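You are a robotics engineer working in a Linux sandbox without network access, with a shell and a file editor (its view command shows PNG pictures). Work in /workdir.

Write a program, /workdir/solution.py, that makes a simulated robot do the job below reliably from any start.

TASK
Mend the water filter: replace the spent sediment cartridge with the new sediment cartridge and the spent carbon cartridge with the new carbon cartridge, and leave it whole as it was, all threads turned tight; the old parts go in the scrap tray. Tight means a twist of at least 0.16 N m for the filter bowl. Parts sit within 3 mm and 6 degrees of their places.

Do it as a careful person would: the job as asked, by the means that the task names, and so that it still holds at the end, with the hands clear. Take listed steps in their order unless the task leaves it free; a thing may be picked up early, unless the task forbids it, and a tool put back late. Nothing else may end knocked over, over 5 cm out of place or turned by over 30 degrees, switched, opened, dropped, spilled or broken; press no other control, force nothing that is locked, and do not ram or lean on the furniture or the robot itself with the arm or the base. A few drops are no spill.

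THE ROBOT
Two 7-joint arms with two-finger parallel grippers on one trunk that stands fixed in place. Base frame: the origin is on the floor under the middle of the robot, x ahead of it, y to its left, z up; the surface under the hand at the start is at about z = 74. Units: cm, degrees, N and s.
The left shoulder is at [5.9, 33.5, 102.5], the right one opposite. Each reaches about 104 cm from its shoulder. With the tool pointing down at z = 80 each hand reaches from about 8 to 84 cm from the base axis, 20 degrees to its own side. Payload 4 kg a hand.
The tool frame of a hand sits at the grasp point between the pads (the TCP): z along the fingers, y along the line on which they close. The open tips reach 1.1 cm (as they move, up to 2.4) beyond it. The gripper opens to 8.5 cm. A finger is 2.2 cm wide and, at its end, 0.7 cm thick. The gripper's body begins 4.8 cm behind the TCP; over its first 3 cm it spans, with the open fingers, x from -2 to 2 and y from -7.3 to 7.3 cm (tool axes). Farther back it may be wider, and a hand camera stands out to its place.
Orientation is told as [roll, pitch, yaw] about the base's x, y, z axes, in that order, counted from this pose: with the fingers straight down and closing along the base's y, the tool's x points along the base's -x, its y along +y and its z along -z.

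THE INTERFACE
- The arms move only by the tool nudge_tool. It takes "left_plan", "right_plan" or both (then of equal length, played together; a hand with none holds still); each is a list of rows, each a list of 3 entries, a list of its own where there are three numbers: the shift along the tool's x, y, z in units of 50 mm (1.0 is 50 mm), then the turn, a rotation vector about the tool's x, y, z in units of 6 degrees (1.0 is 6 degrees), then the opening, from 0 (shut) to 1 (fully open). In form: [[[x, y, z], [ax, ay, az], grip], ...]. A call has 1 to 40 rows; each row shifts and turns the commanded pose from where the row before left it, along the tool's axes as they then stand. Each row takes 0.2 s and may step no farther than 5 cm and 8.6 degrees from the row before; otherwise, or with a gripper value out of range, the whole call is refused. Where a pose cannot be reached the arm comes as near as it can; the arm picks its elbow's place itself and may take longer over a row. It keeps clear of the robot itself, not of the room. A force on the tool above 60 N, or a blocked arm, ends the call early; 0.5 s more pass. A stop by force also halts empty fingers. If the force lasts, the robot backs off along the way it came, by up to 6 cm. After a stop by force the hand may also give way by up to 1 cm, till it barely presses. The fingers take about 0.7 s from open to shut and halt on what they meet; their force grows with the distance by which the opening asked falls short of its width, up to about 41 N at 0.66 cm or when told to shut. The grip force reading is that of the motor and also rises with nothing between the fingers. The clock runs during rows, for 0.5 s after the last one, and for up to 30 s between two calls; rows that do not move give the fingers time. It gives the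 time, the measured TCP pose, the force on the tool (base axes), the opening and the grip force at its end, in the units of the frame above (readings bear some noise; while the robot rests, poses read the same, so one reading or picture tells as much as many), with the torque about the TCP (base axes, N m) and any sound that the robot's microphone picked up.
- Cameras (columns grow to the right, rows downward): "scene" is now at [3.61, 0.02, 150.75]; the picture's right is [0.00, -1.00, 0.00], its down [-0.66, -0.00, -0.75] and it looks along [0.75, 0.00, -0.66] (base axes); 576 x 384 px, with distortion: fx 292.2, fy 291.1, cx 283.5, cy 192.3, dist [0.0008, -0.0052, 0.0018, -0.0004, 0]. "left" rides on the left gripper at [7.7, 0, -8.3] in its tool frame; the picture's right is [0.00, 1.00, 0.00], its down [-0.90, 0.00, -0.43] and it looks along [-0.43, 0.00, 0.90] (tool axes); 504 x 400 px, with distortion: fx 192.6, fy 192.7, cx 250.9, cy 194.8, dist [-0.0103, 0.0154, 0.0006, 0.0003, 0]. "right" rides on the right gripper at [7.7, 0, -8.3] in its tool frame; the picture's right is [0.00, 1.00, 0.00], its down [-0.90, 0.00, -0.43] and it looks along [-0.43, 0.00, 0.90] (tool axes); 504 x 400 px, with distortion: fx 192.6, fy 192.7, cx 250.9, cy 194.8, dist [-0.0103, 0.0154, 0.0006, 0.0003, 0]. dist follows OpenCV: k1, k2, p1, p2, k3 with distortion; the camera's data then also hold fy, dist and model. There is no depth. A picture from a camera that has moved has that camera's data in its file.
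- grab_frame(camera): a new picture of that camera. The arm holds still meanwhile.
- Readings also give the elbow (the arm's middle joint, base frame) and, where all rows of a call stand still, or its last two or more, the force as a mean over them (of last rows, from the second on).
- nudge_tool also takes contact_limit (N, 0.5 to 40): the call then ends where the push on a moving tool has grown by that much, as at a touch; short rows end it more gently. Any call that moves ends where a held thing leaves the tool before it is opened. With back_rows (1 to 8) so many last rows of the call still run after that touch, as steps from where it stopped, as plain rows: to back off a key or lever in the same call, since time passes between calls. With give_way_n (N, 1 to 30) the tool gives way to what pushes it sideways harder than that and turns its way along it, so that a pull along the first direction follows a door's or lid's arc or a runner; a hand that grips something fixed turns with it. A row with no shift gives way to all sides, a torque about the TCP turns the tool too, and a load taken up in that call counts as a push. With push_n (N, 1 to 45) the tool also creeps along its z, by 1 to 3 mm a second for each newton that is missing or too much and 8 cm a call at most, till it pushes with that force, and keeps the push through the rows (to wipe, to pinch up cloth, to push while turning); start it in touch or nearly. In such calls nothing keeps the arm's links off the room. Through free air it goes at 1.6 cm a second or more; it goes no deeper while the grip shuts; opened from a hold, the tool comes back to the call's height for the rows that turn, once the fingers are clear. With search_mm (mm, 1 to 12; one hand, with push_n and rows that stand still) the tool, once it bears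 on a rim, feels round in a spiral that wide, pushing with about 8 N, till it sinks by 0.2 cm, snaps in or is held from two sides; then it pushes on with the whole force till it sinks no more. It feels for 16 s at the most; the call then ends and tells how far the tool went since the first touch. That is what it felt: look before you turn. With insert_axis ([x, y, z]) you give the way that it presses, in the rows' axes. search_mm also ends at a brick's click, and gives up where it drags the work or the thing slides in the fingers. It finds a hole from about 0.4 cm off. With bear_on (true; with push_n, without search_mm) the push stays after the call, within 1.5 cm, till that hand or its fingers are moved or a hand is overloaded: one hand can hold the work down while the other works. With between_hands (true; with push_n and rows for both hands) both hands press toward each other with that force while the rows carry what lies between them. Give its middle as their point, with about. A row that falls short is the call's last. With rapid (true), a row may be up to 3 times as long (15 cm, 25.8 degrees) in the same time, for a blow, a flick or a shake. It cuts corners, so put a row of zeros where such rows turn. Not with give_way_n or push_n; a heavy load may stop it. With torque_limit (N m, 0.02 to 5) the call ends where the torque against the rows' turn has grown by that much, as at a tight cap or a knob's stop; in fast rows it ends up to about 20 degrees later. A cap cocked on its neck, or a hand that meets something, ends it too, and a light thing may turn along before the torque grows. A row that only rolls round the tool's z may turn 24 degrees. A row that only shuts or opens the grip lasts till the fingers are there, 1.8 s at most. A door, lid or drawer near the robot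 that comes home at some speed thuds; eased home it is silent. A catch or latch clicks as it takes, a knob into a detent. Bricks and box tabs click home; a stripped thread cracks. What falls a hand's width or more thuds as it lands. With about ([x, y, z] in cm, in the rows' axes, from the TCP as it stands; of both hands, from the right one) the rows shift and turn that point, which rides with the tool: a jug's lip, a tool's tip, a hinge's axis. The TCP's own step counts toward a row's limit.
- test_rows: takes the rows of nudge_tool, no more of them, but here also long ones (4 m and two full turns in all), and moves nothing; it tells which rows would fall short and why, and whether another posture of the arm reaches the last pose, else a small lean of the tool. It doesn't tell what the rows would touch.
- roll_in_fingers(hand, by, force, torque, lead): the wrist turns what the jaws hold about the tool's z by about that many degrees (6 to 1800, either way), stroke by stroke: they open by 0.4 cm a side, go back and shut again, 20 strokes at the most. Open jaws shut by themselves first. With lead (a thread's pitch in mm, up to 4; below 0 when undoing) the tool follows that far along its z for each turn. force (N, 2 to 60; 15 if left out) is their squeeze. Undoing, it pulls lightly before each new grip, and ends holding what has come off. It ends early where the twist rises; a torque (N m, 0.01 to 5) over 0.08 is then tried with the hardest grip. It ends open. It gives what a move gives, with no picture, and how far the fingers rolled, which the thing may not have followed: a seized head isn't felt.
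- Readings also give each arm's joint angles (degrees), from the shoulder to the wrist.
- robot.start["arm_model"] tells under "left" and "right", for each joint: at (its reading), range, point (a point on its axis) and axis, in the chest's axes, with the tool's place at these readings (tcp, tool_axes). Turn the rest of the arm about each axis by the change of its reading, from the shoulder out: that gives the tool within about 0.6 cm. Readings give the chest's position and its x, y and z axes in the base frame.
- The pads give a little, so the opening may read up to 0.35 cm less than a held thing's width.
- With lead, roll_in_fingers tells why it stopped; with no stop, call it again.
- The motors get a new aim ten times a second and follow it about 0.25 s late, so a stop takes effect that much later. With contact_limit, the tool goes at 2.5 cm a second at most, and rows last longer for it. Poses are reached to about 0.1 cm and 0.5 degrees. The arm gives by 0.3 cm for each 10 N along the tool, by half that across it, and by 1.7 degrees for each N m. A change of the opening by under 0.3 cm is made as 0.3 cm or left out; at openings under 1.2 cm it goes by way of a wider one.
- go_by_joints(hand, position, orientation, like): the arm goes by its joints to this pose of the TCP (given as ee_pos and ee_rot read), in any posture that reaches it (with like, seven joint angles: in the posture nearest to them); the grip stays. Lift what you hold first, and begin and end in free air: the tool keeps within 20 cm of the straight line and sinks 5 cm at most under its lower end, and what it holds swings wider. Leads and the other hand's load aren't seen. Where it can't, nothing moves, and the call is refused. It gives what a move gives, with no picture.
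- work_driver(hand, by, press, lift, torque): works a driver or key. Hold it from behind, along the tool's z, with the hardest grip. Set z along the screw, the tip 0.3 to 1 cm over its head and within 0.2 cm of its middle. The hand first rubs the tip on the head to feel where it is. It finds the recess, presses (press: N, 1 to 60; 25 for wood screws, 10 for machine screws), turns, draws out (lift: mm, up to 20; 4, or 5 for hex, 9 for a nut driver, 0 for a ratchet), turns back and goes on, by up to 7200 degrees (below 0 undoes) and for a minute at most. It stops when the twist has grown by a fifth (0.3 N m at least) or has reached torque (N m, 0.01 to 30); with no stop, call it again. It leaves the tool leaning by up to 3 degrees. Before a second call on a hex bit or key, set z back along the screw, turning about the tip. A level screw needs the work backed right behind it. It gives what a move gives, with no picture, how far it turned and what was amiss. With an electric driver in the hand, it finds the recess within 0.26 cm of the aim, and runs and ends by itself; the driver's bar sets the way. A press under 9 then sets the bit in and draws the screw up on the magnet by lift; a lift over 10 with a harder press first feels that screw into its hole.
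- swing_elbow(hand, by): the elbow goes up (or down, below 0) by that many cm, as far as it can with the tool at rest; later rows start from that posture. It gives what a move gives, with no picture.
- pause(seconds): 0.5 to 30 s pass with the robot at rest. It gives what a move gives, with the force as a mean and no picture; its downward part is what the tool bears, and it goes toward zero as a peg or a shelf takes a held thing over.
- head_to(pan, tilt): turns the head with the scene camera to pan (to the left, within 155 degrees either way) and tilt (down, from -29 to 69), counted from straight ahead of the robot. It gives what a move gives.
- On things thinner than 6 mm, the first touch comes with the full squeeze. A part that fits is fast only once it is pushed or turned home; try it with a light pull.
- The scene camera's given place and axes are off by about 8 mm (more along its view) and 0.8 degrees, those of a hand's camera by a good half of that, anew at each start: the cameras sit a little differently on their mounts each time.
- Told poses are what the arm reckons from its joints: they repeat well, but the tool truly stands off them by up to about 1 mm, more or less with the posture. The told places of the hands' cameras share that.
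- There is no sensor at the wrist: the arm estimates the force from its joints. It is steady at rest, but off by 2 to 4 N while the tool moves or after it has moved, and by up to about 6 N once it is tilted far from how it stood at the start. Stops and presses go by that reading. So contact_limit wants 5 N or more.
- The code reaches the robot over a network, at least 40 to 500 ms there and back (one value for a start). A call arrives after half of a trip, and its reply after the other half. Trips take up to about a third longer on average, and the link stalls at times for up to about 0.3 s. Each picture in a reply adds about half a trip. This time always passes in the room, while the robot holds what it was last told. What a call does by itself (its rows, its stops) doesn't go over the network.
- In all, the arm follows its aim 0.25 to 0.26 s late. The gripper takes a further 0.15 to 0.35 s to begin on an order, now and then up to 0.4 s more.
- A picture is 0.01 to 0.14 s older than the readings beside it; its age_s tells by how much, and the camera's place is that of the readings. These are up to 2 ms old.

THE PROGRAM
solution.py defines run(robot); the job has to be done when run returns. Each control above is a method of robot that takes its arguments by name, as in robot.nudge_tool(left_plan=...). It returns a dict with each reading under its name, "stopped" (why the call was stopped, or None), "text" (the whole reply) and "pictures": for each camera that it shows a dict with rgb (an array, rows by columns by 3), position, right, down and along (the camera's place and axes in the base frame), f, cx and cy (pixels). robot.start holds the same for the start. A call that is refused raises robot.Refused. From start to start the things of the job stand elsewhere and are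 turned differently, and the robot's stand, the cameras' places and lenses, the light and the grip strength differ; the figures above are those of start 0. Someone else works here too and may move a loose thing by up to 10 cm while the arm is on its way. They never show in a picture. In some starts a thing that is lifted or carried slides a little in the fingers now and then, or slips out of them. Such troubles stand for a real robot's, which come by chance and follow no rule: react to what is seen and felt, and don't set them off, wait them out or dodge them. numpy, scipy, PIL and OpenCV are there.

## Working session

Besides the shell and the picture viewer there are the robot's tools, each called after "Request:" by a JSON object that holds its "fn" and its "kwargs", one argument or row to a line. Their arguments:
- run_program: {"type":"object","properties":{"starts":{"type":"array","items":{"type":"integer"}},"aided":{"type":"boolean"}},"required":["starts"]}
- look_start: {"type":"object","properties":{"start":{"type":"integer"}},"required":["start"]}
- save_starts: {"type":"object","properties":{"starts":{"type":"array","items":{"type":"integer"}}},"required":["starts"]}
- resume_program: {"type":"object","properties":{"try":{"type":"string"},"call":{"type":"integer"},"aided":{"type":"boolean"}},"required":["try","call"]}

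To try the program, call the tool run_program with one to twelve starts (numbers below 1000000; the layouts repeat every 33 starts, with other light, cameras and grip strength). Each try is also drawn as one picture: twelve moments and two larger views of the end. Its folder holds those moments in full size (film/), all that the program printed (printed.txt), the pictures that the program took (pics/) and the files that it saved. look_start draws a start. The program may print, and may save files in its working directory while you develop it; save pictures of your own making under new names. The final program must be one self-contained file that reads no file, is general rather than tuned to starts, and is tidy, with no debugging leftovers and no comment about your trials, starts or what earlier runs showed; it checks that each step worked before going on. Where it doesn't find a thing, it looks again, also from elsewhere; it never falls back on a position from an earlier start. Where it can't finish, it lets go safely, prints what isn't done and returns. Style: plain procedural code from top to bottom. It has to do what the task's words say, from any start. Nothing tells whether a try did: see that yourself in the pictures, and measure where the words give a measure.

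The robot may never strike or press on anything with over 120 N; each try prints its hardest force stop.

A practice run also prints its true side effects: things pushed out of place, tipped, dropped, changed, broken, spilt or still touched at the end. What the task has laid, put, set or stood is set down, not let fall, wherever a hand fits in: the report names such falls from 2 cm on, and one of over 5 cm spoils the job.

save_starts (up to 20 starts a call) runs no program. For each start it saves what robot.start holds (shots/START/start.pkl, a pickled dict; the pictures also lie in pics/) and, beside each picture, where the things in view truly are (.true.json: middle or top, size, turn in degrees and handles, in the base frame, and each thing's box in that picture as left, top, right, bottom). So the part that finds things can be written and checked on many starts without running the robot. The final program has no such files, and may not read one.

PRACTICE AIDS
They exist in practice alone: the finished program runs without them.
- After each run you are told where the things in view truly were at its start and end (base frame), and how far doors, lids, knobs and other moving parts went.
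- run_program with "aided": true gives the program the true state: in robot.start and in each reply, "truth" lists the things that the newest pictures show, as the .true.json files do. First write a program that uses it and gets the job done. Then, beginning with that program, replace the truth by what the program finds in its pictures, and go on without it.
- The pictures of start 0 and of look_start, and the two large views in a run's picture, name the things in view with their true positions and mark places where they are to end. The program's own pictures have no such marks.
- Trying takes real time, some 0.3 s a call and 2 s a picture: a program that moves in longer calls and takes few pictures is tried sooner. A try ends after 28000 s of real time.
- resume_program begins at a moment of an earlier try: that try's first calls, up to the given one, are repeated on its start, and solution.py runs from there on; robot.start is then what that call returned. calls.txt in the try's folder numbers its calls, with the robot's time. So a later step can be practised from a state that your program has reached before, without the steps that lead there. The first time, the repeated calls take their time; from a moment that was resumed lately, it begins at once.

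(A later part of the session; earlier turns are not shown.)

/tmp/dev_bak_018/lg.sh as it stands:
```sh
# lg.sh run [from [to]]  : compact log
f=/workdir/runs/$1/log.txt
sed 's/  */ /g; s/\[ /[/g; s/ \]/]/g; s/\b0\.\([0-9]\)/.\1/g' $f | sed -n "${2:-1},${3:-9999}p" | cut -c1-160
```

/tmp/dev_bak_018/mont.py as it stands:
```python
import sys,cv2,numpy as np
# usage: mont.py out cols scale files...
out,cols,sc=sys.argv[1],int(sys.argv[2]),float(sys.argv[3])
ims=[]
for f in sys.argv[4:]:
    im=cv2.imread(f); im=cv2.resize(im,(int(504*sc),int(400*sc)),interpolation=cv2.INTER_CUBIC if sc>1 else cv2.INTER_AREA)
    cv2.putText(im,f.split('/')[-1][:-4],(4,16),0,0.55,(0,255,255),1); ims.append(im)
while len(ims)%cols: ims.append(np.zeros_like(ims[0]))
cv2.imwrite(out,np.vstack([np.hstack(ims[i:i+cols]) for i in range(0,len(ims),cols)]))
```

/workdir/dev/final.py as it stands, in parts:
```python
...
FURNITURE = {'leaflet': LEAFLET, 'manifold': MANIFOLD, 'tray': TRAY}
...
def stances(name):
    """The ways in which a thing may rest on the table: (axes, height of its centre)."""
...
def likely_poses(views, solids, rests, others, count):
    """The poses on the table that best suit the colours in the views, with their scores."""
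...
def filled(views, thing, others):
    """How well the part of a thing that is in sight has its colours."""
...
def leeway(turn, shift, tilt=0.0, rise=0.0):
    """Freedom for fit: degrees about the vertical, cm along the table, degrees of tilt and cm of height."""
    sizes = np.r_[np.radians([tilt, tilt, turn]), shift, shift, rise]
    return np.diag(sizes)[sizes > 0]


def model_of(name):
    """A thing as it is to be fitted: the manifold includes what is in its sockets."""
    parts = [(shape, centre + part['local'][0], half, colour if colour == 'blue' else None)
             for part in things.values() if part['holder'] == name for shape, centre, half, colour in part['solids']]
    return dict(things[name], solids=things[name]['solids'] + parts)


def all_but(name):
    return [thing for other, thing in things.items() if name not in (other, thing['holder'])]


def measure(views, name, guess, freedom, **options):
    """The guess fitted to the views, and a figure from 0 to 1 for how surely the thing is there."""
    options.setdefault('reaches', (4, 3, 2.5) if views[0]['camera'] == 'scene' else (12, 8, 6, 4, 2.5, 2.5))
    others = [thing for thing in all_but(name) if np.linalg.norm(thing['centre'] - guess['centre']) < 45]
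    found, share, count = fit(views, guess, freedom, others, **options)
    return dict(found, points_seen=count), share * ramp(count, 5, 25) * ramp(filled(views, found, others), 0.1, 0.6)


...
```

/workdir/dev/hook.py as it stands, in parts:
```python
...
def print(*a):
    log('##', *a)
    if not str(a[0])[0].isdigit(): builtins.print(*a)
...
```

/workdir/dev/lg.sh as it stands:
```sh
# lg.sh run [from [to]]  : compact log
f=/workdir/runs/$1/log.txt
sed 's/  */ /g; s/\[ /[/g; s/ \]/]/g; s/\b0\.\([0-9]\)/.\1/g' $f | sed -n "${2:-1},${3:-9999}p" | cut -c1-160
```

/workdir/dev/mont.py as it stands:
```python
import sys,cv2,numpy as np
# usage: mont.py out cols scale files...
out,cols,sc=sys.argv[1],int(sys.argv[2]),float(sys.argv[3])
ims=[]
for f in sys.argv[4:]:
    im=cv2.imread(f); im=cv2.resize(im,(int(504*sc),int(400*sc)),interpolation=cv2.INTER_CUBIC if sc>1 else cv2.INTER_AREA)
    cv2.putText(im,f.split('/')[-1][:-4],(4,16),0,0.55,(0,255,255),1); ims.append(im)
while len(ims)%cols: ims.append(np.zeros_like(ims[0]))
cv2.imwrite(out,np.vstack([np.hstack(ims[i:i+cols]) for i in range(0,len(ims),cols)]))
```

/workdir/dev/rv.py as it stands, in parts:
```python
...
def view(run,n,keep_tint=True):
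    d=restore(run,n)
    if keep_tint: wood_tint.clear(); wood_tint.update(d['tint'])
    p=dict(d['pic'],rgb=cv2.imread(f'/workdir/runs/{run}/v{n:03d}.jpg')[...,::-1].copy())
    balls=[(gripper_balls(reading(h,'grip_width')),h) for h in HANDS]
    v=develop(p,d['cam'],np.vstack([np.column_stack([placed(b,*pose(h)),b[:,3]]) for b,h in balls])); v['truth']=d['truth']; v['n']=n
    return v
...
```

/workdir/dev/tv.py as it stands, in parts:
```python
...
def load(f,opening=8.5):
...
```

```bash
cd /workdir/dev
sh lg.sh 020_start24 | grep -v ' v[0-9]* s \|borne' | sed -n '/take the spent sed/,$p' | cut -c1-150 | awk '/test:/{t++; if(t>3) next} !/test:/{t=0} {print}' | head -90
```

```text
[145|219] ## 219 s: take the spent sediment cartridge
[145|219] plan right c1.0 slant45 lean45 y0 o5.4 r11 [50.81 -4.72 85.5] post[44. 47. -43. -70. 41.]
[146|223] SWING right [40.6, -34.89, 126.4] [40.39, -34.43, 126.71]
[147|224] SWING right [40.39, -34.43, 126.71] [40.39, -34.43, 126.71]
[148|224] test: row 5: joint 1 at its end 
[149|224] test: row 5: joint 1 at its end 
[150|224] test: row 6: joint 1 at its end 
[156|226] SWING right [40.39, -34.43, 126.71] [40.39, -34.43, 126.71]
[159|235] JOINTS right [-18. 15. 0. 108. 0. 57. -0.] [-16.5, 15.6, 1.1, 107.2, -.5, 57.3, .2]
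[163|243] SWING right [23.6, -19.5, 138.2] [21.43, -18.29, 138.81]
[164|243] v25 r manifold 1.00 n35 d[-.06 -.03 0.] err [.03 -.04 0.] tilt 0/0
[167|247] v26 r manifold .98 n62 d[-.06 -.02 0.] err [.03 -.02 0.] tilt 0/0
[168|250] at [-.01 -.03 -.03] [48.0, 42.0, -11.7, 106.9, 75.1, 54.1, 41.6]
[171|255] ## 255 s: put the spent sediment down (tray)
[172|255] v27 HAND 1.00 was [1.04 0. 2.59] 45 now [.99 -.02 2.53] 45 true [1.05 .06 2.52] 45
[175|263] SWING right [42.89, -29.6, 122.39] [39.5, -23.58, 126.18]
[176|264] SWING right [39.5, -23.58, 126.18] [38.39, -21.49, 126.7]
[177|264] v28 HAND 1.00 was [.99 -.02 2.53] 45 now [.95 .03 2.45] 45 true [1.11 -.02 2.53] 45
[177|264] v28 r tray .96 n25 d[-.35 -.12 0.] err [-.28 -.07 0.] tilt 0/None
[178|265] drop right c3.5 slant45 lean45 y0 o4.1 r15 [60.18 14.91 76.96] post[62. 52. -113. 59. 66.] [-42.2, 58.2, 92.9]
[179|273] stop: the force on the tool ch [60.29, 14.97, 76.91] F [-2.9, .1, 1.4] Tz -.34 w 3.0 20
[179|273] feel short -.05
[182|277] v29 r spent sediment 1.00 n58 d[-.34 .04 .02] err [.06 -.11 -.03] tilt 90/90
[182|277] ## 277 s: take the new sediment cartridge
[182|277] plan right c5.4 slant55 lean36 y7 o5.4 r15 [50.7 -35.06 76.79] post[62. 87. 164. -3. 63.]
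[185|282] SWING right [40.31, -46.99, 122.4] [40.31, -46.99, 122.4]
[186|282] v30 r new sediment 1.00 n58 d[.05 .01 0.] err [.18 -.06 .03] tilt 90/90
[189|287] v31 r new sediment 1.00 n54 d[-.04 -0. 0.] err [.14 -.06 .03] tilt 90/90
[192|292] at [-.02 -.06 -.02] [-20.0, 72.9, -47.6, 62.7, 38.1, 96.9, 171.7]
[195|297] ## 297 s: put the new sediment down (socket)
[196|297] v32 HAND .97 was [1.21 0. 2.38] 55 now [1.22 -.04 2.37] 55 true [1.33 -.01 2.5] 55
[197|298] SWING right [40.31, -46.59, 122.69] [40.31, -46.59, 122.69]
[200|305] SWING right [25.4, -16.8, 136.11] [23.51, -16.0, 136.7]
[201|306] SWING right [23.51, -16.0, 136.7] [20.59, -14.49, 137.32]
[202|306] v33 HAND .91 was [1.22 -.04 2.37] 55 now [1.25 -.02 2.4] 55 true [1.32 -.02 2.5] 56
[202|306] v33 r manifold .75 n20 d[-.07 -.01 0.] err [.02 -.02 0.] tilt 0/0
[203|307] drop right c1.7 slant55 lean55 y-0 o4.1 r11 [50.68 -4.63 85.3] post[43. 56. -29. -79. 46.] [73.6, 65.8, 46.1]
[205|311] v34 HAND .94 was [1.25 -.02 2.4] 55 now [1.21 -.02 2.38] 55 true [1.27 .02 2.55] 55
[205|311] v34 r manifold .89 n53 d[-.07 -.02 0.] err [.01 -.03 0.] tilt 0/0
[209|317] stop: the force on the tool ch [50.58, -4.65, 85.38] F [-4.7, -.1, .9] Tz .09 w 3.07 14
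[209|317] feel short .12
[212|320] v35 r new sediment .98 n43 d[-.11 -.01 .1] err [-.08 -.05 .1] tilt 0/180
[212|320] ## 320 s: take the sediment bowl
[212|320] plan right c0.5 slant-0 lean3 y0 o6.7 r15 [66.17 -16.97 80.34] post[62. 59. -101. -3. 54.]
[215|326] SWING right [37.61, -30.1, 130.08] [36.79, -28.2, 130.68]
[216|327] SWING right [36.79, -28.2, 130.68] [36.79, -28.2, 130.68]
[217|327] v36 r sediment bowl .78 n82 d[-.1 .05 0.] err [.1 -.06 .22] tilt 3/0
[220|332] v37 r sediment bowl .71 n82 d[-.11 .09 0.] err [-.01 .02 .22] tilt 3/0
[224|338] at [-.04 -.01 -.02] [10.7, 55.7, -13.0, 64.5, 15.9, 60.9, 92.9]
[227|344] ## 344 s: put the sediment bowl down (socket)
[228|344] v38 HAND .97 was [.04 0. 6.11] 1 now [.18 .02 6.01] 2 true [.24 -.01 6.31] 3
[231|346] v39 HAND .95 was [.18 .02 6.01] 2 now [.21 .01 6.04] 2 true [.03 .04 6.36] 1
[231|346] v39 r manifold .94 n116 d[-.05 -.01 0.] err [.04 -.02 0.] tilt 0/0
[232|347] drop right c0.0 slant2 lean2 y-0 o5.3 r10 [51.75 -5.12 85.54] post[55. 55. -93. -3. 40.] [14.1, 70.3, 85.1]
[234|351] v40 HAND .82 was [.21 .01 6.04] 2 now [.18 .01 6.] 2 true [.1 .02 6.39] 2
[234|351] v40 r manifold .97 n104 d[.04 -.05 0.] err [.08 -.07 0.] tilt 0/0
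[237|356] stop: the force on the tool ch [51.71, -5.07, 85.83] F [-4.4, .8, -.4] Tz -.05 w 4.19 14
[239|360] stop: the force on the tool ch [51.62, -5.04, 86.01] F [-1.8, 3.3, -2.5] Tz -.14 w 4.16 14
[239|360] feel short .51
[241|361] v41 HAND .86 was [.18 .01 6.] 2 now [.05 .02 6.09] 1 true [.01 -.02 6.43] 2
[241|361] v41 r manifold .98 n105 d[-0. -.15 0.] err [.08 -.02 0.] tilt 0/0
[245|366] stop: the force on the tool ch [52.02, -5.65, 86.05] F [-3.3, 1.9, .7] Tz -.04 w 4.16 14
[247|370] stop: the force on the tool ch [52.02, -5.69, 86.03] F [-3.3, .5, .9] Tz -.04 w 4.16 13
[247|370] feel short .44
[249|371] v42 HAND .76 was [.05 .02 6.09] 1 now [0. .02 6.17] 0 true [-.24 -.02 6.53] -1
[249|371] v42 r manifold 1.00 n110 d[-.01 .02 0.] err [.07 0. 0.] tilt 0/0
[252|376] stop: the force on the tool ch [51.51, -4.92, 86.12] F [-2.3, -2.5, -1.9] Tz -.09 w 4.16 14
[254|380] stop: the force on the tool ch [51.54, -4.96, 86.08] F [-1.5, -1.4, .3] Tz -.09 w 4.16 13
[254|380] feel short .41
[256|381] v43 HAND .73 was [0. .02 6.17] 0 now [-.09 .01 6.12] -1 true [-.06 -.05 6.52] 0
[256|381] v43 r manifold .97 n100 d[-0. .01 0.] err [.06 .01 0.] tilt 0/0
[258|386] stop: the force on the tool ch [52.14, -5.08, 86.07] F [-3.1, -1.9, -1.7] Tz -.08 w 4.16 14
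[260|389] stop: the force on the tool ch [52.12, -5.11, 86.09] F [-2.3, -.8, -.4] Tz -.02 w 4.16 13
[260|389] feel short .47
[262|390] v44 HAND .84 was [-.09 .01 6.12] -1 now [-.18 .02 6.18] -2 true [-.09 .05 6.44] 0
[262|390] v44 r manifold .99 n109 d[.01 -.01 0.] err [.07 0. 0.] tilt 0/0
[264|395] stop: the force on the tool ch [51.74, -5.31, 85.97] F [-2.3, -1.1, -.9] Tz -.16 w 4.16 14
[266|398] stop: the force on the tool ch [51.55, -5.53, 86.1] F [-3.6, .7, 1.7] Tz -.05 w 4.16 13
[266|398] feel short .42
[268|399] v45 HAND .89 was [-.18 .02 6.18] -2 now [-.24 .04 6.22] -2 true [-.18 -.01 6.51] -1
[268|399] v45 r manifold 1.00 n105 d[-.17 .01 0.] err [.1 .02 0.] tilt 0/0
[272|406] stop: the force on the tool ch [52.21, -5.87, 85.86] F [-3.0, 1.2, .3] Tz -.08 w 4.16 14
[272|406] feel short .14
[275|408] v46 r sediment bowl .90 n82 d[-.01 -.06 -1.19] err [.12 -.07 -.11] tilt 0/0
[275|408] v46 r sediment bowl .90 n82 d[-.01 -.07 -.27] err [.14 -.1 -.19] tilt 1/0
[275|408] v46 r sediment bowl .88 n82 d[-.01 -.05 -2.09] err [.09 -.04 -.01] tilt 0/0
[275|408] ## 408 s: unscrew the sediment bowl
[275|408] plan right c0.0 slant-0 lean0 y0 o6.4 r11 [51.62 -5.3 84.41] post[54. 53. -89. -0. 41.]
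[276|410] SWING right [32.01, -26.11, 134.89] [30.5, -23.8, 135.51]
[279|411] v47 r manifold .95 n147 d[0. 0. 0.] err [.11 .02 0.] tilt 0/0
```

```bash
cd /workdir/dev && sh lg.sh 020_start23 | grep 'new sediment\|leaflet\|new carbon' | head -14;  sh lg.sh 020_start27 | grep 'new sediment\|leaflet' | head -16
```

```text
[7|9] v1 s SEARCH leaflet .98 [94.13 15.16 87.2] 
[7|9] v1 s SEARCH new sediment .91 [80.46 -11.09 75.69] err [3.56 -1.09 -3.61] tilt 90/0
[7|9] v1 s SEARCH new carbon 1.00 [65.7 -28.58 75.57] err [-1.1 -.18 .07] tilt 90/90
[33|55] v9 s leaflet 1.00 n108 d[1.25 .85 0.] 
[33|55] v9 s SEARCH leaflet 1.00 [95.39 16.02 87.2] 
[33|55] v9 s new sediment .95 n57 d[1.22 .55 0.] err [4.77 -.54 -3.77] tilt 90/0
[33|55] v9 s SEARCH new sediment .95 [81.64 -10.53 75.64] err [4.74 -.53 -3.66] tilt 90/0
[33|55] v9 s new carbon 1.00 n57 d[.91 .48 0.] err [-.19 .3 .03] tilt 90/90
[33|55] v9 s SEARCH new carbon 1.00 [66.56 -28.07 75.59] err [-.24 .33 .09] tilt 90/90
[40|67] ## 67 s: look at the new sediment
[49|80] v13 r SEARCH new sediment .88 [99.77 -3.62 75.] err [22.87 6.38 -4.3] tilt 89/0
[56|90] v15 r SEARCH new sediment .89 [100.64 -3.51 74.69] err [23.74 6.49 -4.61] tilt 77/0
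[56|90] ## 90 s: look at the new carbon
[63|100] v17 r SEARCH new carbon .98 [66.81 -28.46 75.51] err [.01 -.06 .01] tilt 88/90
[7|9] v1 s SEARCH leaflet .64 [81.14 -8.83 87.2] 
[7|9] v1 s SEARCH new sediment .98 [68.46 -36.81 75.57] err [.66 -.41 .07] tilt 90/90
[34|54] v9 s leaflet .53 n112 d[-.98 .05 0.] 
[34|54] v9 s SEARCH leaflet .72 [80.04 -8.37 87.2] 
[34|54] v9 s new sediment .96 n57 d[-.05 .01 0.] err [.6 -.4 .03] tilt 90/90
[34|54] v9 s SEARCH new sediment .96 [68.36 -36.77 75.59] err [.56 -.37 .09] tilt 90/90
[41|66] ## 66 s: look at the new sediment
[51|80] v13 r SEARCH new sediment 1.00 [67.81 -36.28 75.63] err [.01 .12 .13] tilt 90/90
[137|262] ## 262 s: take the new sediment cartridge
[137|262] ## no hand can take the new sediment
[140|268] v26 s leaflet .52 n112 d[.05 -.34 0.] 
[140|268] v26 s SEARCH leaflet .53 [80.08 -8.7 87.2] 
[140|268] v26 s new sediment .93 n57 d[.56 -.52 0.] err [.57 -.4 .03] tilt 90/90
[140|268] ## 268 s: take the new sediment cartridge
[143|272] v27 r new sediment 1.00 n57 d[-.08 0. 0.] err [-.07 .12 .03] tilt 90/90
[147|279] v28 r new sediment 1.00 n57 d[.02 -.03 0.] err [-.05 .09 .03] tilt 90/90
```

```bash
cd /workdir/dev && sh lg.sh 020_start24 | grep -v ' v[0-9]* s \|borne' | sed -n '1,/take the spent sed/p' | cut -c1-150 | awk '/test:/{t++; if(t>1) next} !/test:/{t=0} {print}' | head -40; echo ....;  sh lg.sh 020_start24 | grep -v ' v[0-9]* s ' | sed -n '/279|411/,$p' | cut -c1-150 | awk '/test:/{t++; if(t>1) next} !/test:/{t=0} {print}' | head -48; python3 - <<'E'
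import pickle,numpy as np
for s in range(33):
    st=pickle.load(open(f'/workdir/shots/{s}/start.pkl','rb'))
    for h in ('left','right'):
        q=np.array(st[h+'_joint angles'])
        if q[1]<15 or abs(q[0])>60 or abs(q[2])>80 or abs(q[4])>70: print(s,h,q,st[h+'_ee_pos'])
E
```

```text
[4|6] SWING right [18.6, -54.28, 136.5] [11.09, -37.38, 144.0]
[7|9] ## 9 s: find the filter
[16|24] SWING left [20.2, 7.4, 132.7] [24.01, 11.92, 134.11]
[17|24] v4 l SEARCH manifold .38 [48.7 -9.14 74.] err [.3 .36 0.] tilt 0/0
[17|24] v4 l manifold .94 n440 d[-.29 -.3 0.] err [.01 .06 0.] tilt 0/0
[22|33] SWING right [32.21, -34.1, 135.5] [32.12, -34.19, 135.5]
[24|34] SWING right [32.12, -34.19, 135.5] [32.12, -34.19, 135.5]
[27|39] SWING right [32.19, -34.21, 135.4] [31.73, -33.7, 135.8]
[28|40] SWING right [31.73, -33.7, 135.8] [31.73, -33.7, 135.8]
[30|41] SWING right [31.73, -33.7, 135.8] [31.73, -33.7, 135.8]
[33|46] SWING right [31.4, -33.5, 136.09] [31.4, -33.5, 136.09]
[34|46] v7 r SEARCH manifold .66 [48.54 -9.78 74.] err [.14 -.28 0.] tilt 0/0
[34|46] v7 r manifold .95 n438 d[-.05 .24 0.] err [.09 -.04 0.] tilt 0/0
[35|50] SWING right [31.4, -33.5, 136.09] [31.4, -33.5, 136.09]
[39|52] ## 52 s: look at the tray
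[46|63] v11 l SEARCH tray .75 [62.67 17.66 74.] err [.07 .06 0.] tilt 0/None
[46|63] ## 63 s: look at the new sediment
[51|70] SWING right [22.5, -47.71, 138.3] [21.51, -40.61, 140.91]
[55|75] SWING right [22.09, -46.3, 138.99] [21.4, -35.51, 141.61]
[57|79] SWING right [21.5, -43.2, 140.29] [21.4, -41.31, 140.79]
[58|80] SWING right [21.4, -41.31, 140.79] [21.32, -38.8, 141.29]
[59|80] v13 r SEARCH new sediment .99 [48.34 -35.46 75.61] err [.14 -.06 .11] tilt 90/90
[59|80] ## 80 s: look at the new carbon
[62|84] SWING right [35.91, -40.2, 131.21] [34.87, -35.92, 132.99]
[66|88] SWING right [35.7, -39.6, 131.61] [34.8, -35.41, 133.1]
[68|92] SWING right [35.7, -40.2, 131.49] [34.9, -36.1, 133.0]
[69|93] SWING right [34.9, -36.1, 133.0] [34.9, -36.1, 133.0]
[70|93] v15 r SEARCH new carbon .97 [69.17 -28.25 75.49] err [.07 -.05 -.01] tilt 90/90
[70|93] ## 93 s: unscrew the sediment bowl
[70|93] plan right c0.0 slant-0 lean0 y0 o6.4 r11 [51.82 -5.17 84.7] post[55. 54. 76. 0. 41.]
[73|98] SWING right [40.41, -34.48, 126.71] [40.41, -34.48, 126.71]
[74|98] v16 r manifold .98 n153 d[.04 -.01 0.] err [.12 -.05 0.] tilt 0/0
[76|100] v17 r manifold .99 n151 d[-.04 .04 0.] err [.09 -.01 0.] tilt 0/0
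[77|104] at [-.01 -.05 .04] [175.5, -63.5, 106.3, 85.0, 61.6, 78.2, -118.4]
[78|105] SWING right [43.42, -34.6, 121.79] [43.42, -34.6, 121.79]
[87|122] SWING right [46.99, -35.9, 111.4] [43.29, -34.59, 121.9]
[88|123] SWING right [43.29, -34.59, 121.9] [43.4, -34.71, 121.82]
[97|144] SWING right [47.08, -35.79, 111.31] [43.4, -34.8, 121.79]
[98|145] SWING right [43.4, -34.8, 121.79] [43.4, -34.8, 121.79]
[107|166] SWING right [47.0, -35.81, 111.6] [43.1, -34.71, 122.31]
....
[279|411] v47 r manifold .95 n147 d[0. 0. 0.] err [.11 .02 0.] tilt 0/0
[282|415] v48 r manifold .97 n130 d[-0. -.04 0.] err [.1 -.02 0.] tilt 0/0
[283|418] at [0. 0. -.02] [25.4, 42.3, -9.9, 84.2, 8.2, 54.2, 82.0]
[289|429] stop: the force on the tool ch [51.69, -5.26, 85.47] F [-2.3, 2.8, -1.7] Tz -.07 w 4.19 3
[291|431] stop: the force on the tool ch [51.69, -5.26, 85.47] F [-.8, 4.3, -1.7] Tz -.09 w 4.19 3
[291|431] feel short 1.26
[297|437] borne -.03 [190, 1090]
[298|439] SWING right [24.8, -9.6, 132.0] [27.69, -14.71, 133.52]
[299|440] SWING right [27.69, -14.71, 133.52] [27.69, -14.71, 133.52]
[303|444] ## the fingers missed the sediment bowl
[306|450] SWING right [21.08, -2.08, 126.7] [25.99, -15.28, 135.01]
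[309|453] ## 453 s: unscrew the sediment bowl
[309|453] plan right c0.0 slant-0 lean0 y0 o6.4 r11 [51.61 -5.32 84.25] post[54. 53. 106. 0. 41.]
[312|457] v50 r manifold .89 n149 d[.11 .04 0.] err [.21 .03 0.] tilt 0/0
[316|461] v51 r manifold .83 n146 d[.01 .03 0.] err [.23 .06 0.] tilt 0/0
[320|467] at [-.03 -.01 .06] [35.7, 41.9, 7.7, 84.5, -6.2, 54.0, -101.2]
[324|470] ## the fingers missed the sediment bowl
[327|476] SWING right [22.2, -8.0, 132.2] [26.09, -16.69, 135.61]
[330|478] ## 478 s: unscrew the sediment bowl
[330|478] plan right c0.2 slant-0 lean0 y0 o6.4 r11 [51.77 -5.28 84.25] post[54. 53. 9. 0. 41.]
[334|485] v53 r manifold .85 n140 d[-.02 -.03 0.] err [.1 -.08 0.] tilt 0/0
[337|489] v54 r manifold .80 n112 d[-.04 .02 0.] err [.06 -.05 0.] tilt 0/0
[338|493] at [-.03 .03 .03] [23.2, 43.0, -13.7, 83.7, 11.3, 54.8, -17.1]
[342|497] ## the fingers missed the sediment bowl
[345|503] SWING right [21.31, -5.28, 130.21] [25.5, -15.81, 135.62]
[348|505] ## 505 s: unscrew the sediment bowl
[348|505] plan left c0.9 slant-0 lean0 y0 o6.4 r11 [51.69 -5.28 84.25] post[61. 62. 110. 0. 49.]
[351|511] SWING left [34.19, 20.19, 130.99] [30.51, 17.0, 132.69]
[352|511] v56 l manifold .80 n145 d[.03 .09 0.] err [.08 .04 0.] tilt 0/0
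[357|516] v57 l manifold .81 n139 d[.02 .01 0.] err [.1 .05 0.] tilt 0/0
[360|521] at [-.03 .01 .05] [33.3, 49.8, -12.8, 69.0, 10.8, 62.1, 103.1]
[364|525] ## the fingers missed the sediment bowl
[367|529] SWING left [38.7, 23.2, 127.11] [32.3, 17.8, 131.6]
[370|532] ## 532 s: unscrew the sediment bowl
[370|532] plan right c2.2 slant-0 lean0 y0 o6.4 r11 [51.71 -5.16 84.25] post[54. 53. 9. 0. 41.]
[374|539] v59 r manifold .85 n138 d[-.01 -.14 0.] err [.09 -.09 0.] tilt 0/0
[377|543] v60 r manifold .81 n112 d[-.02 .05 0.] err [.07 -.04 0.] tilt 0/0
[380|548] at [0. -.05 -.03] [26.8, 42.4, -7.4, 84.1, 6.3, 54.0, -13.5]
[384|552] ## the fingers missed the sediment bowl
[387|557] SWING right [21.31, -4.9, 129.81] [24.97, -14.62, 135.19]
[388|558] SWING right [24.97, -14.62, 135.19] [26.3, -17.21, 135.79]
[391|561] ## 561 s: unscrew the sediment bowl
[391|561] plan right c2.6 slant-0 lean0 y0 o6.4 r11 [51.71 -5.27 84.25] post[54. 53. -89. -0. 41.]
[396|573] SWING right [31.52, -27.49, 135.49] [27.79, -22.71, 137.0]
[397|573] v62 r manifold .90 n147 d[.03 -.04 0.] err [.1 -.08 0.] tilt 0/0
[400|577] v63 r manifold .85 n130 d[0. -.01 0.] err [.1 -.09 0.] tilt 0/0
[401|580] at [-.05 .01 -.04] [26.4, 42.3, -8.1, 84.3, 6.7, 53.8, 83.8]
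[405|587] ## the fingers missed the sediment bowl
16 left [ -8.2  13.5 -38.4  84.2   8.4  85.2 149.8] [42.01, 18.68, 109.98]
18 right [-49.3  37.  -89.9  91.7  37.1  88.6 138.3] [44.45, -31.32, 105.14]
24 right [118.3 -36.8  76.2  89.9  36.   98.2 140.6] [42.33, -34.16, 110.49]
25 right [-44.2  39.9 -86.8  93.7  39.9  85.  134.2] [45.71, -29.42, 101.94]
28 left [  9.4  14.7 -20.9  80.    5.2  86.1 150. ] [43.3, 15.57, 110.26]
28 right [-51.1  31.  -87.1  86.   31.   91.9 145.5] [43.95, -31.92, 109.34]
31 left [ -2.1  11.9 -28.9  87.7   5.8  81.9 152.9] [41.76, 19.2, 108.42]
32 right [ -50.6    5.3   -2.4   94.5    0.2   80.2 -131.8] [29.16, -58.95, 108.07]
```

```bash
cd /workdir/dev && python3 mont.py /tmp/m.png 2 1.2 ../runs/020_start23/v012.jpg ../runs/020_start23/v013.jpg ../runs/020_start23/v014.jpg ../runs/020_start23/v015.jpg
```

```text
(no output)
```

View /tmp/m.png

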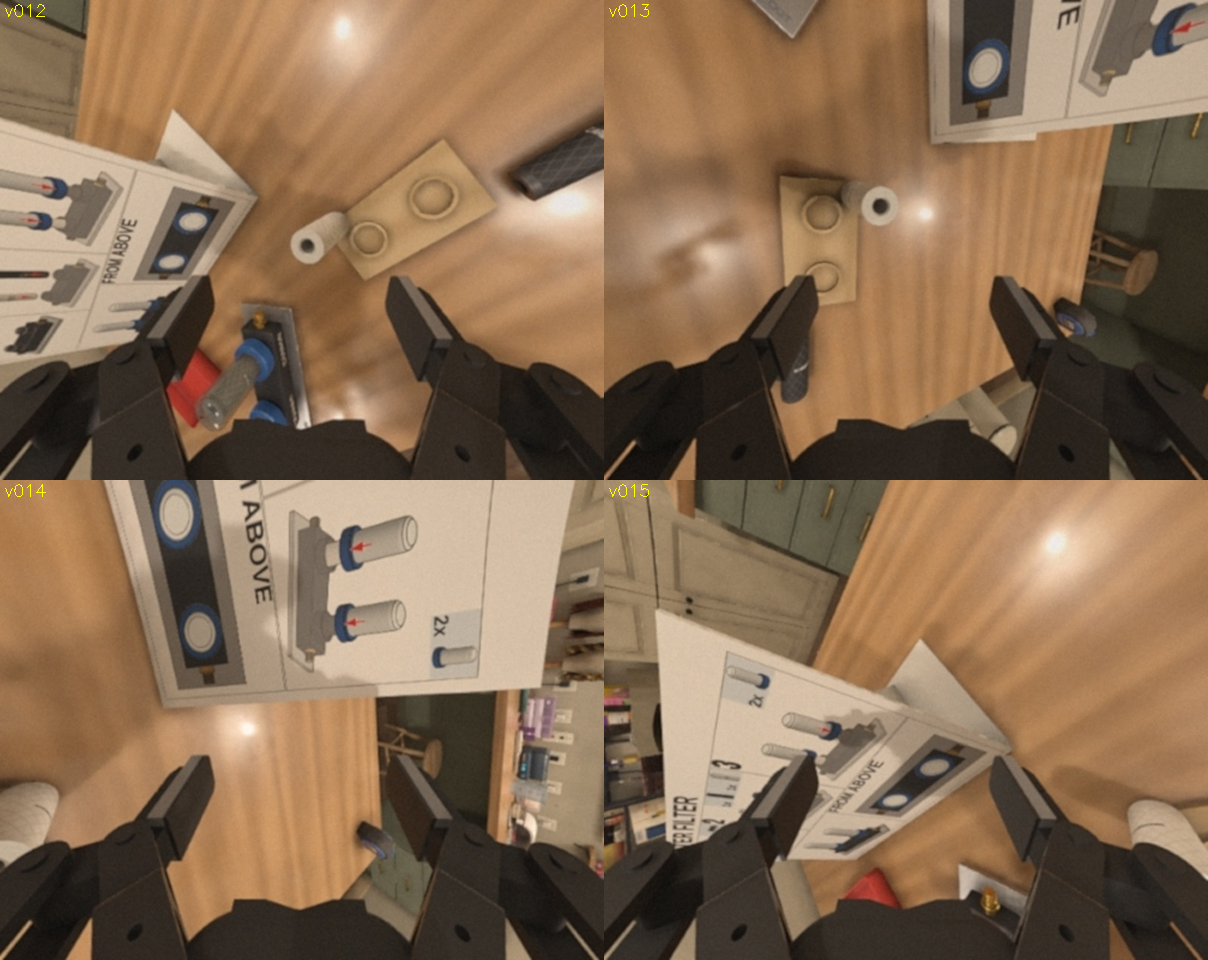

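```bash
cd /workdir/dev && f() { sh lg.sh $1 | grep -v ' v[0-9]* s \|SWING\|test:' | grep -B$3 -A$4 -m1 "$2" | cut -c1-140; echo; }; f 020_start0 'went tight' 34 1; f 020_start0 'bowl is not where' 3 3;  f 020_start0 'put the carbon bowl down (table' 0 7; f 020_start21 'three like' 2 3; f 020_start32 'is not where' 4 6;  sh lg.sh 020_start32 | grep 'new carbon' | head -6
```

```text
[153|315] v28 HAND .94 was [1.28 0. 2.47] 55 now [1.29 .08 2.49] 55 true [1.37 .07 2.56] 55
[157|324] v29 HAND .69 was [1.29 .08 2.49] 55 now [1.24 .02 2.46] 55 true [1.23 -.01 2.56] 55
[157|324] v29 r manifold 1.00 n34 d[-.01 -.24 0.] err [-.05 -.11 0.] tilt 0/0
[160|328] drop right c2.0 slant55 lean55 y-0 o4.1 r11 [60.47 11.99 85.32] post[54. 44. -51. -88. 54.] [74.2, 44.1, 69.2]
[162|332] v30 HAND .91 was [1.24 .02 2.46] 55 now [1.25 -.02 2.46] 55 true [1.28 -.01 2.52] 56
[162|332] v30 r manifold .92 n78 d[.07 -.22 0.] err [.02 -.09 0.] tilt 0/0
[166|340] stop: the force on the tool ch [60.45, 11.96, 85.42] F [-1.5, -5.3, .4] Tz .46 w 3.04 14
[166|340] feel short .09
[169|344] v31 r new sediment .81 n43 d[-.04 -.16 .1] err [-.06 -.06 .1] tilt 0/180
[169|344] ## 344 s: take the sediment bowl
[169|344] plan left c0.0 slant-0 lean1 y0 o6.7 r15 [60.06 31.04 80.01] post[55. 50. 56. 1. 47.]
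[175|354] v32 l sediment bowl .96 n82 d[.01 -.01 0.] err [-.13 .24 -.11] tilt 1/0
[179|361] v33 l sediment bowl .71 n82 d[.05 -.13 0.] err [-.09 .11 -.11] tilt 1/0
[181|367] at [-.04 -.01 .05] [-3.3, 47.0, -10.0, 84.1, 10.4, 50.0, 49.8]
[184|374] ## 374 s: put the sediment bowl down (socket)
[185|374] v34 HAND .76 was [-.04 0. 6.19] -0 now [-.05 .03 6.21] -0 true [.13 .09 6.16] 1
[188|377] v35 HAND .69 was [-.05 .03 6.21] -0 now [-.05 .01 6.1] -0 true [.01 .01 6.1] -1
[188|377] v35 l manifold .98 n111 d[0. .05 0.] err [-.04 .18 0.] tilt 0/0
[191|382] drop left c0.1 slant-0 lean1 y-1 o5.3 r10 [61.73 12.02 85.6] post[61. 63. 54. 0. 48.] [11.0, 75.6, 48.2]
[193|386] v36 HAND .77 was [-.05 .01 6.1] -0 now [-.03 .04 6.28] 0 true [-.01 .08 6.1] -1
[193|386] v36 l manifold .98 n93 d[-.02 -.1 0.] err [-.06 .08 0.] tilt 0/0
[197|394] feel short -.19
[200|397] v37 l sediment bowl .87 n70 d[0. 0. .07] err [.17 .07 -2.55] tilt 0/1
[200|397] v37 l sediment bowl .87 n70 d[0. .02 1.] err [.16 .12 -2.62] tilt 1/1
[200|397] v37 l sediment bowl .84 n70 d[0. -0. -.87] err [.18 .03 -2.49] tilt 0/1
[200|397] ## 397 s: tighten the sediment bowl
[200|397] plan left c0.1 slant-0 lean0 y0 o6.4 r10 [61.76 11.95 85.6] post[62. 64. 46. -0. 49.]
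[203|400] v38 l manifold .91 n135 d[.03 .06 0.] err [-.04 .14 0.] tilt 0/0
[208|407] v39 l manifold .98 n129 d[0. -.03 0.] err [-.03 .11 0.] tilt 0/0
[209|411] at [-.04 .02 .03] [14.5, 49.2, -12.7, 67.5, 11.0, 64.4, 39.6]
[214|426] stop: [61.79, 11.91, 85.37] F [2.3, -2.0, -1.2] Tz .26 w 4.28 34
[217|431] borne .33 [267, 1090]
[219|432] v40 l manifold .90 n144 d[-.02 .01 0.] err [-.06 .12 0.] tilt 0/0
[219|432] v40 l sediment bowl .77 n75 d[0. -.01 .73] err [-.02 .08 .01] tilt 0/0
[219|432] ## the sediment bowl went tight before it was down
[222|438] ## 438 s: unscrew the sediment bowl

[442|917] plan left c0.2 slant20 lean20 y-0 o6.7 r15 [59.99 31.02 80.04] post[56. 56. 62. 24. 49.]
[447|926] v72 l carbon bowl .94 n82 d[-0. .01 0.] err [-.01 .24 -.08] tilt 0/0
[449|932] v73 l carbon bowl .00 n82 d[-.35 .29 0.] err [3.03 4.33 -.08] tilt 0/0
[449|932] ## the carbon bowl is not where it was
[453|938] ## 938 s: look at the carbon bowl
[460|949] v76 l SEARCH carbon bowl .84 [56.57 27.06 74.01] err [-.04 .06 -.01] tilt 0/0
[460|949] ## 949 s: take the carbon bowl

[377|784] ## 784 s: put the carbon bowl down (table)
[378|784] v58 HAND .73 was [-.04 0. 6.08] -0 now [-.07 -.02 6.19] -0 true [-.06 -.04 6.27] 0
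[382|792] v59 HAND .84 was [-.07 -.02 6.19] -0 now [-.15 .01 6.27] -1 true [-.08 -.06 6.24] -1
[384|795] drop left c1.9 slant-1 lean2 y-1 o5.3 r15 [59.84 30.98 80.27] post[54. 47. 97. -2. 45.] [3.2, 67.4, 93.2]
[385|804] stop: the force on the tool ch [59.86, 30.97, 80.27] F [.1, 1.2, .5] Tz .31 w 4.28 20
[385|804] feel short .00
[388|808] v60 l carbon bowl .96 n82 d[-.01 .06 -.06] err [-.01 .22 -.08] tilt 0/0
[388|808] ## 808 s: take the spent carbon cartridge

[17|26] v4 l SEARCH manifold .70 [85.95 -1.22 74.] err [25.25 -4.72 0.] tilt 0/0
[17|26] v4 l manifold .00 n70 d[-.05 .05 0.] err [25.21 -4.67 0.] tilt 0/0
[17|26] ## the left camera did not get three like views of the manifold
[20|32] ## 32 s: find the filter
[30|49] v8 l SEARCH manifold .33 [60.87 3.85 74.] err [.17 .35 0.] tilt 0/0
[30|49] v8 l manifold .93 n445 d[-.16 -.26 0.] err [.02 .08 0.] tilt 0/0

[375|644] ## 644 s: take the new carbon cartridge
[375|644] plan right c2.1 slant55 lean36 y-7 o5.4 r15 [76.51 -42.2 76.79] post[67. 65. 116. -40. 70.]
[381|652] v51 r new carbon .98 n58 d[.14 .07 0.] err [.11 .19 .03] tilt 90/90
[386|658] v52 r new carbon .00 n54 d[.29 .1 0.] err [6. 3.89 .03] tilt 90/90
[386|658] ## the new carbon is not where it was
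[390|662] ## 662 s: look at the new carbon
[397|671] v55 r SEARCH new carbon .99 [71.23 -48.3 75.78] err [.03 -0. .28] tilt 87/90
[397|671] ## 671 s: take the new carbon cartridge
[397|671] plan right c5.3 slant35 lean55 y-0 o5.4 r15 [71.11 -45.54 76.42] post[66. 76. 126. -57. 75.]
[402|678] v56 r new carbon .93 n57 d[.11 .1 0.] err [.14 .09 .03] tilt 90/90
[407|686] v57 r new carbon .91 n57 d[-.08 -.01 0.] err [.06 .08 .03] tilt 90/90

[7|7] v1 s SEARCH new carbon .98 [78.39 -44.17 75.59] err [1.59 .53 .09] tilt 90/90
[34|49] v9 s new carbon 1.00 n57 d[-1.27 -.07 0.] err [.32 .46 .03] tilt 90/90
[34|49] v9 s SEARCH new carbon 1.00 [77.05 -44.21 75.57] err [.25 .49 .07] tilt 90/90
[50|70] ## 70 s: look at the new carbon
[57|78] v15 r SEARCH new carbon .99 [76.77 -44.58 75.71] err [-.03 .12 .21] tilt 89/90
[375|644] ## 644 s: take the new carbon cartridge
```

```bash
cd /workdir/dev && cat > a4.py <<'E'
exec(open('rv.py').read())
run,name=sys.argv[1],sys.argv[2]; vs=[view(run,int(n)) for n in sys.argv[3:]]
freedom = leeway(15, 2) if name in FURNITURE else leeway(15, 2, 15, 1.5) if len(vs) > 1 else leeway(15, 2, 0, 0.5)
for g,sc in likely_poses(vs, model_of(name)['solids'], stances(name), all_but(name), 8):
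    f,s=measure(vs,name,g,freedom); print(g['centre'],g['axes'][:,2],'score %.2f sure %.2f'%(sc,s),f['points_seen'],f['centre'],f['axes'][:,2], '%.2f'%filled(vs,f,all_but(name)))
E
python3 a4.py 020_start23 'new sediment' 12 13; echo;  python3 a4.py 020_start23 'new sediment' 9
```

```text
[ 66.8 -21.8  78.8] [0. 0. 1.] score 0.76 sure 0.33 46 [ 66.41 -22.62  78.94] [ 0.08 -0.07  0.99] 0.96
[ 60.5 -11.3  75.7] [0.81 0.59 0.  ] score 0.71 sure 0.22 41 [ 59.54 -11.09  75.78] [0.91 0.41 0.02] 0.93
[ 64.7 -22.5  75.7] [0.81 0.59 0.  ] score 0.63 sure 0.22 41 [ 64.92 -22.94  76.07] [0.91 0.4  0.01] 0.88
[ 66.8 -22.5  75.7] [-0.91  0.41  0.  ] score 0.60 sure 0.11 53 [ 65.64 -22.55  75.77] [-0.94  0.34  0.03] 0.68
[63.3 -9.9 78.8] [0. 0. 1.] score 0.59 sure 0.28 57 [62.63 -9.53 78.86] [0.07 0.09 0.99] 0.89
[99.7 -4.3 75.7] [1. 0. 0.] score 0.58 sure 0.88 43 [99.75 -3.62 75.01] [ 1.   -0.01 -0.01] 1.00
[ 62.6 -12.   75.7] [0.1  0.99 0.  ] score 0.57 sure 0.02 85 [ 62.5  -12.43  75.29] [0.04 1.   0.05] 0.62
[ 65.4 -24.6  75.7] [0.1  0.99 0.  ] score 0.52 sure 0.35 26 [ 65.41 -25.21  76.2 ] [ 0.16  0.99 -0.03] 0.97

[ 82.9 -10.6  75.7] [1. 0. 0.] score 0.87 sure 0.93 57 [ 81.64 -10.54  75.63] [ 0.99 -0.12  0.  ] 0.89
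[ 78.7 -10.6  78.8] [0. 0. 1.] score 0.74 sure 0.88 57 [77.56 -9.94 78.67] [0. 0. 1.] 0.91
[78.  -9.9 75.7] [-0.98  0.21  0.  ] score 0.71 sure 0.88 57 [ 79.72 -10.26  75.85] [-0.99  0.12  0.  ] 0.88
[ 58.4 -18.3  75.7] [0.31 0.95 0.  ] score 0.55 sure 0.28 57 [ 57.99 -18.87  75.69] [0.4  0.92 0.  ] 0.88
[ 57.7 -19.7  75.7] [0.91 0.41 0.  ] score 0.52 sure 0.30 57 [ 57.99 -20.48  75.73] [0.9  0.44 0.  ] 0.84
[ 56.3 -12.7  75.7] [-0.5   0.87  0.  ] score 0.51 sure 0.18 57 [ 56.25 -12.09  75.69] [-0.57  0.82  0.  ] 0.80
[ 52.8 -11.3  75.7] [-0.98  0.21  0.  ] score 0.49 sure 0.44 57 [ 52.24 -11.65  75.66] [-0.99  0.14  0.  ] 0.93
[ 53.5 -22.5  75.7] [0.98 0.21 0.  ] score 0.48 sure 0.37 57 [ 52.18 -22.74  75.65] [0.94 0.35 0.  ] 0.91
```

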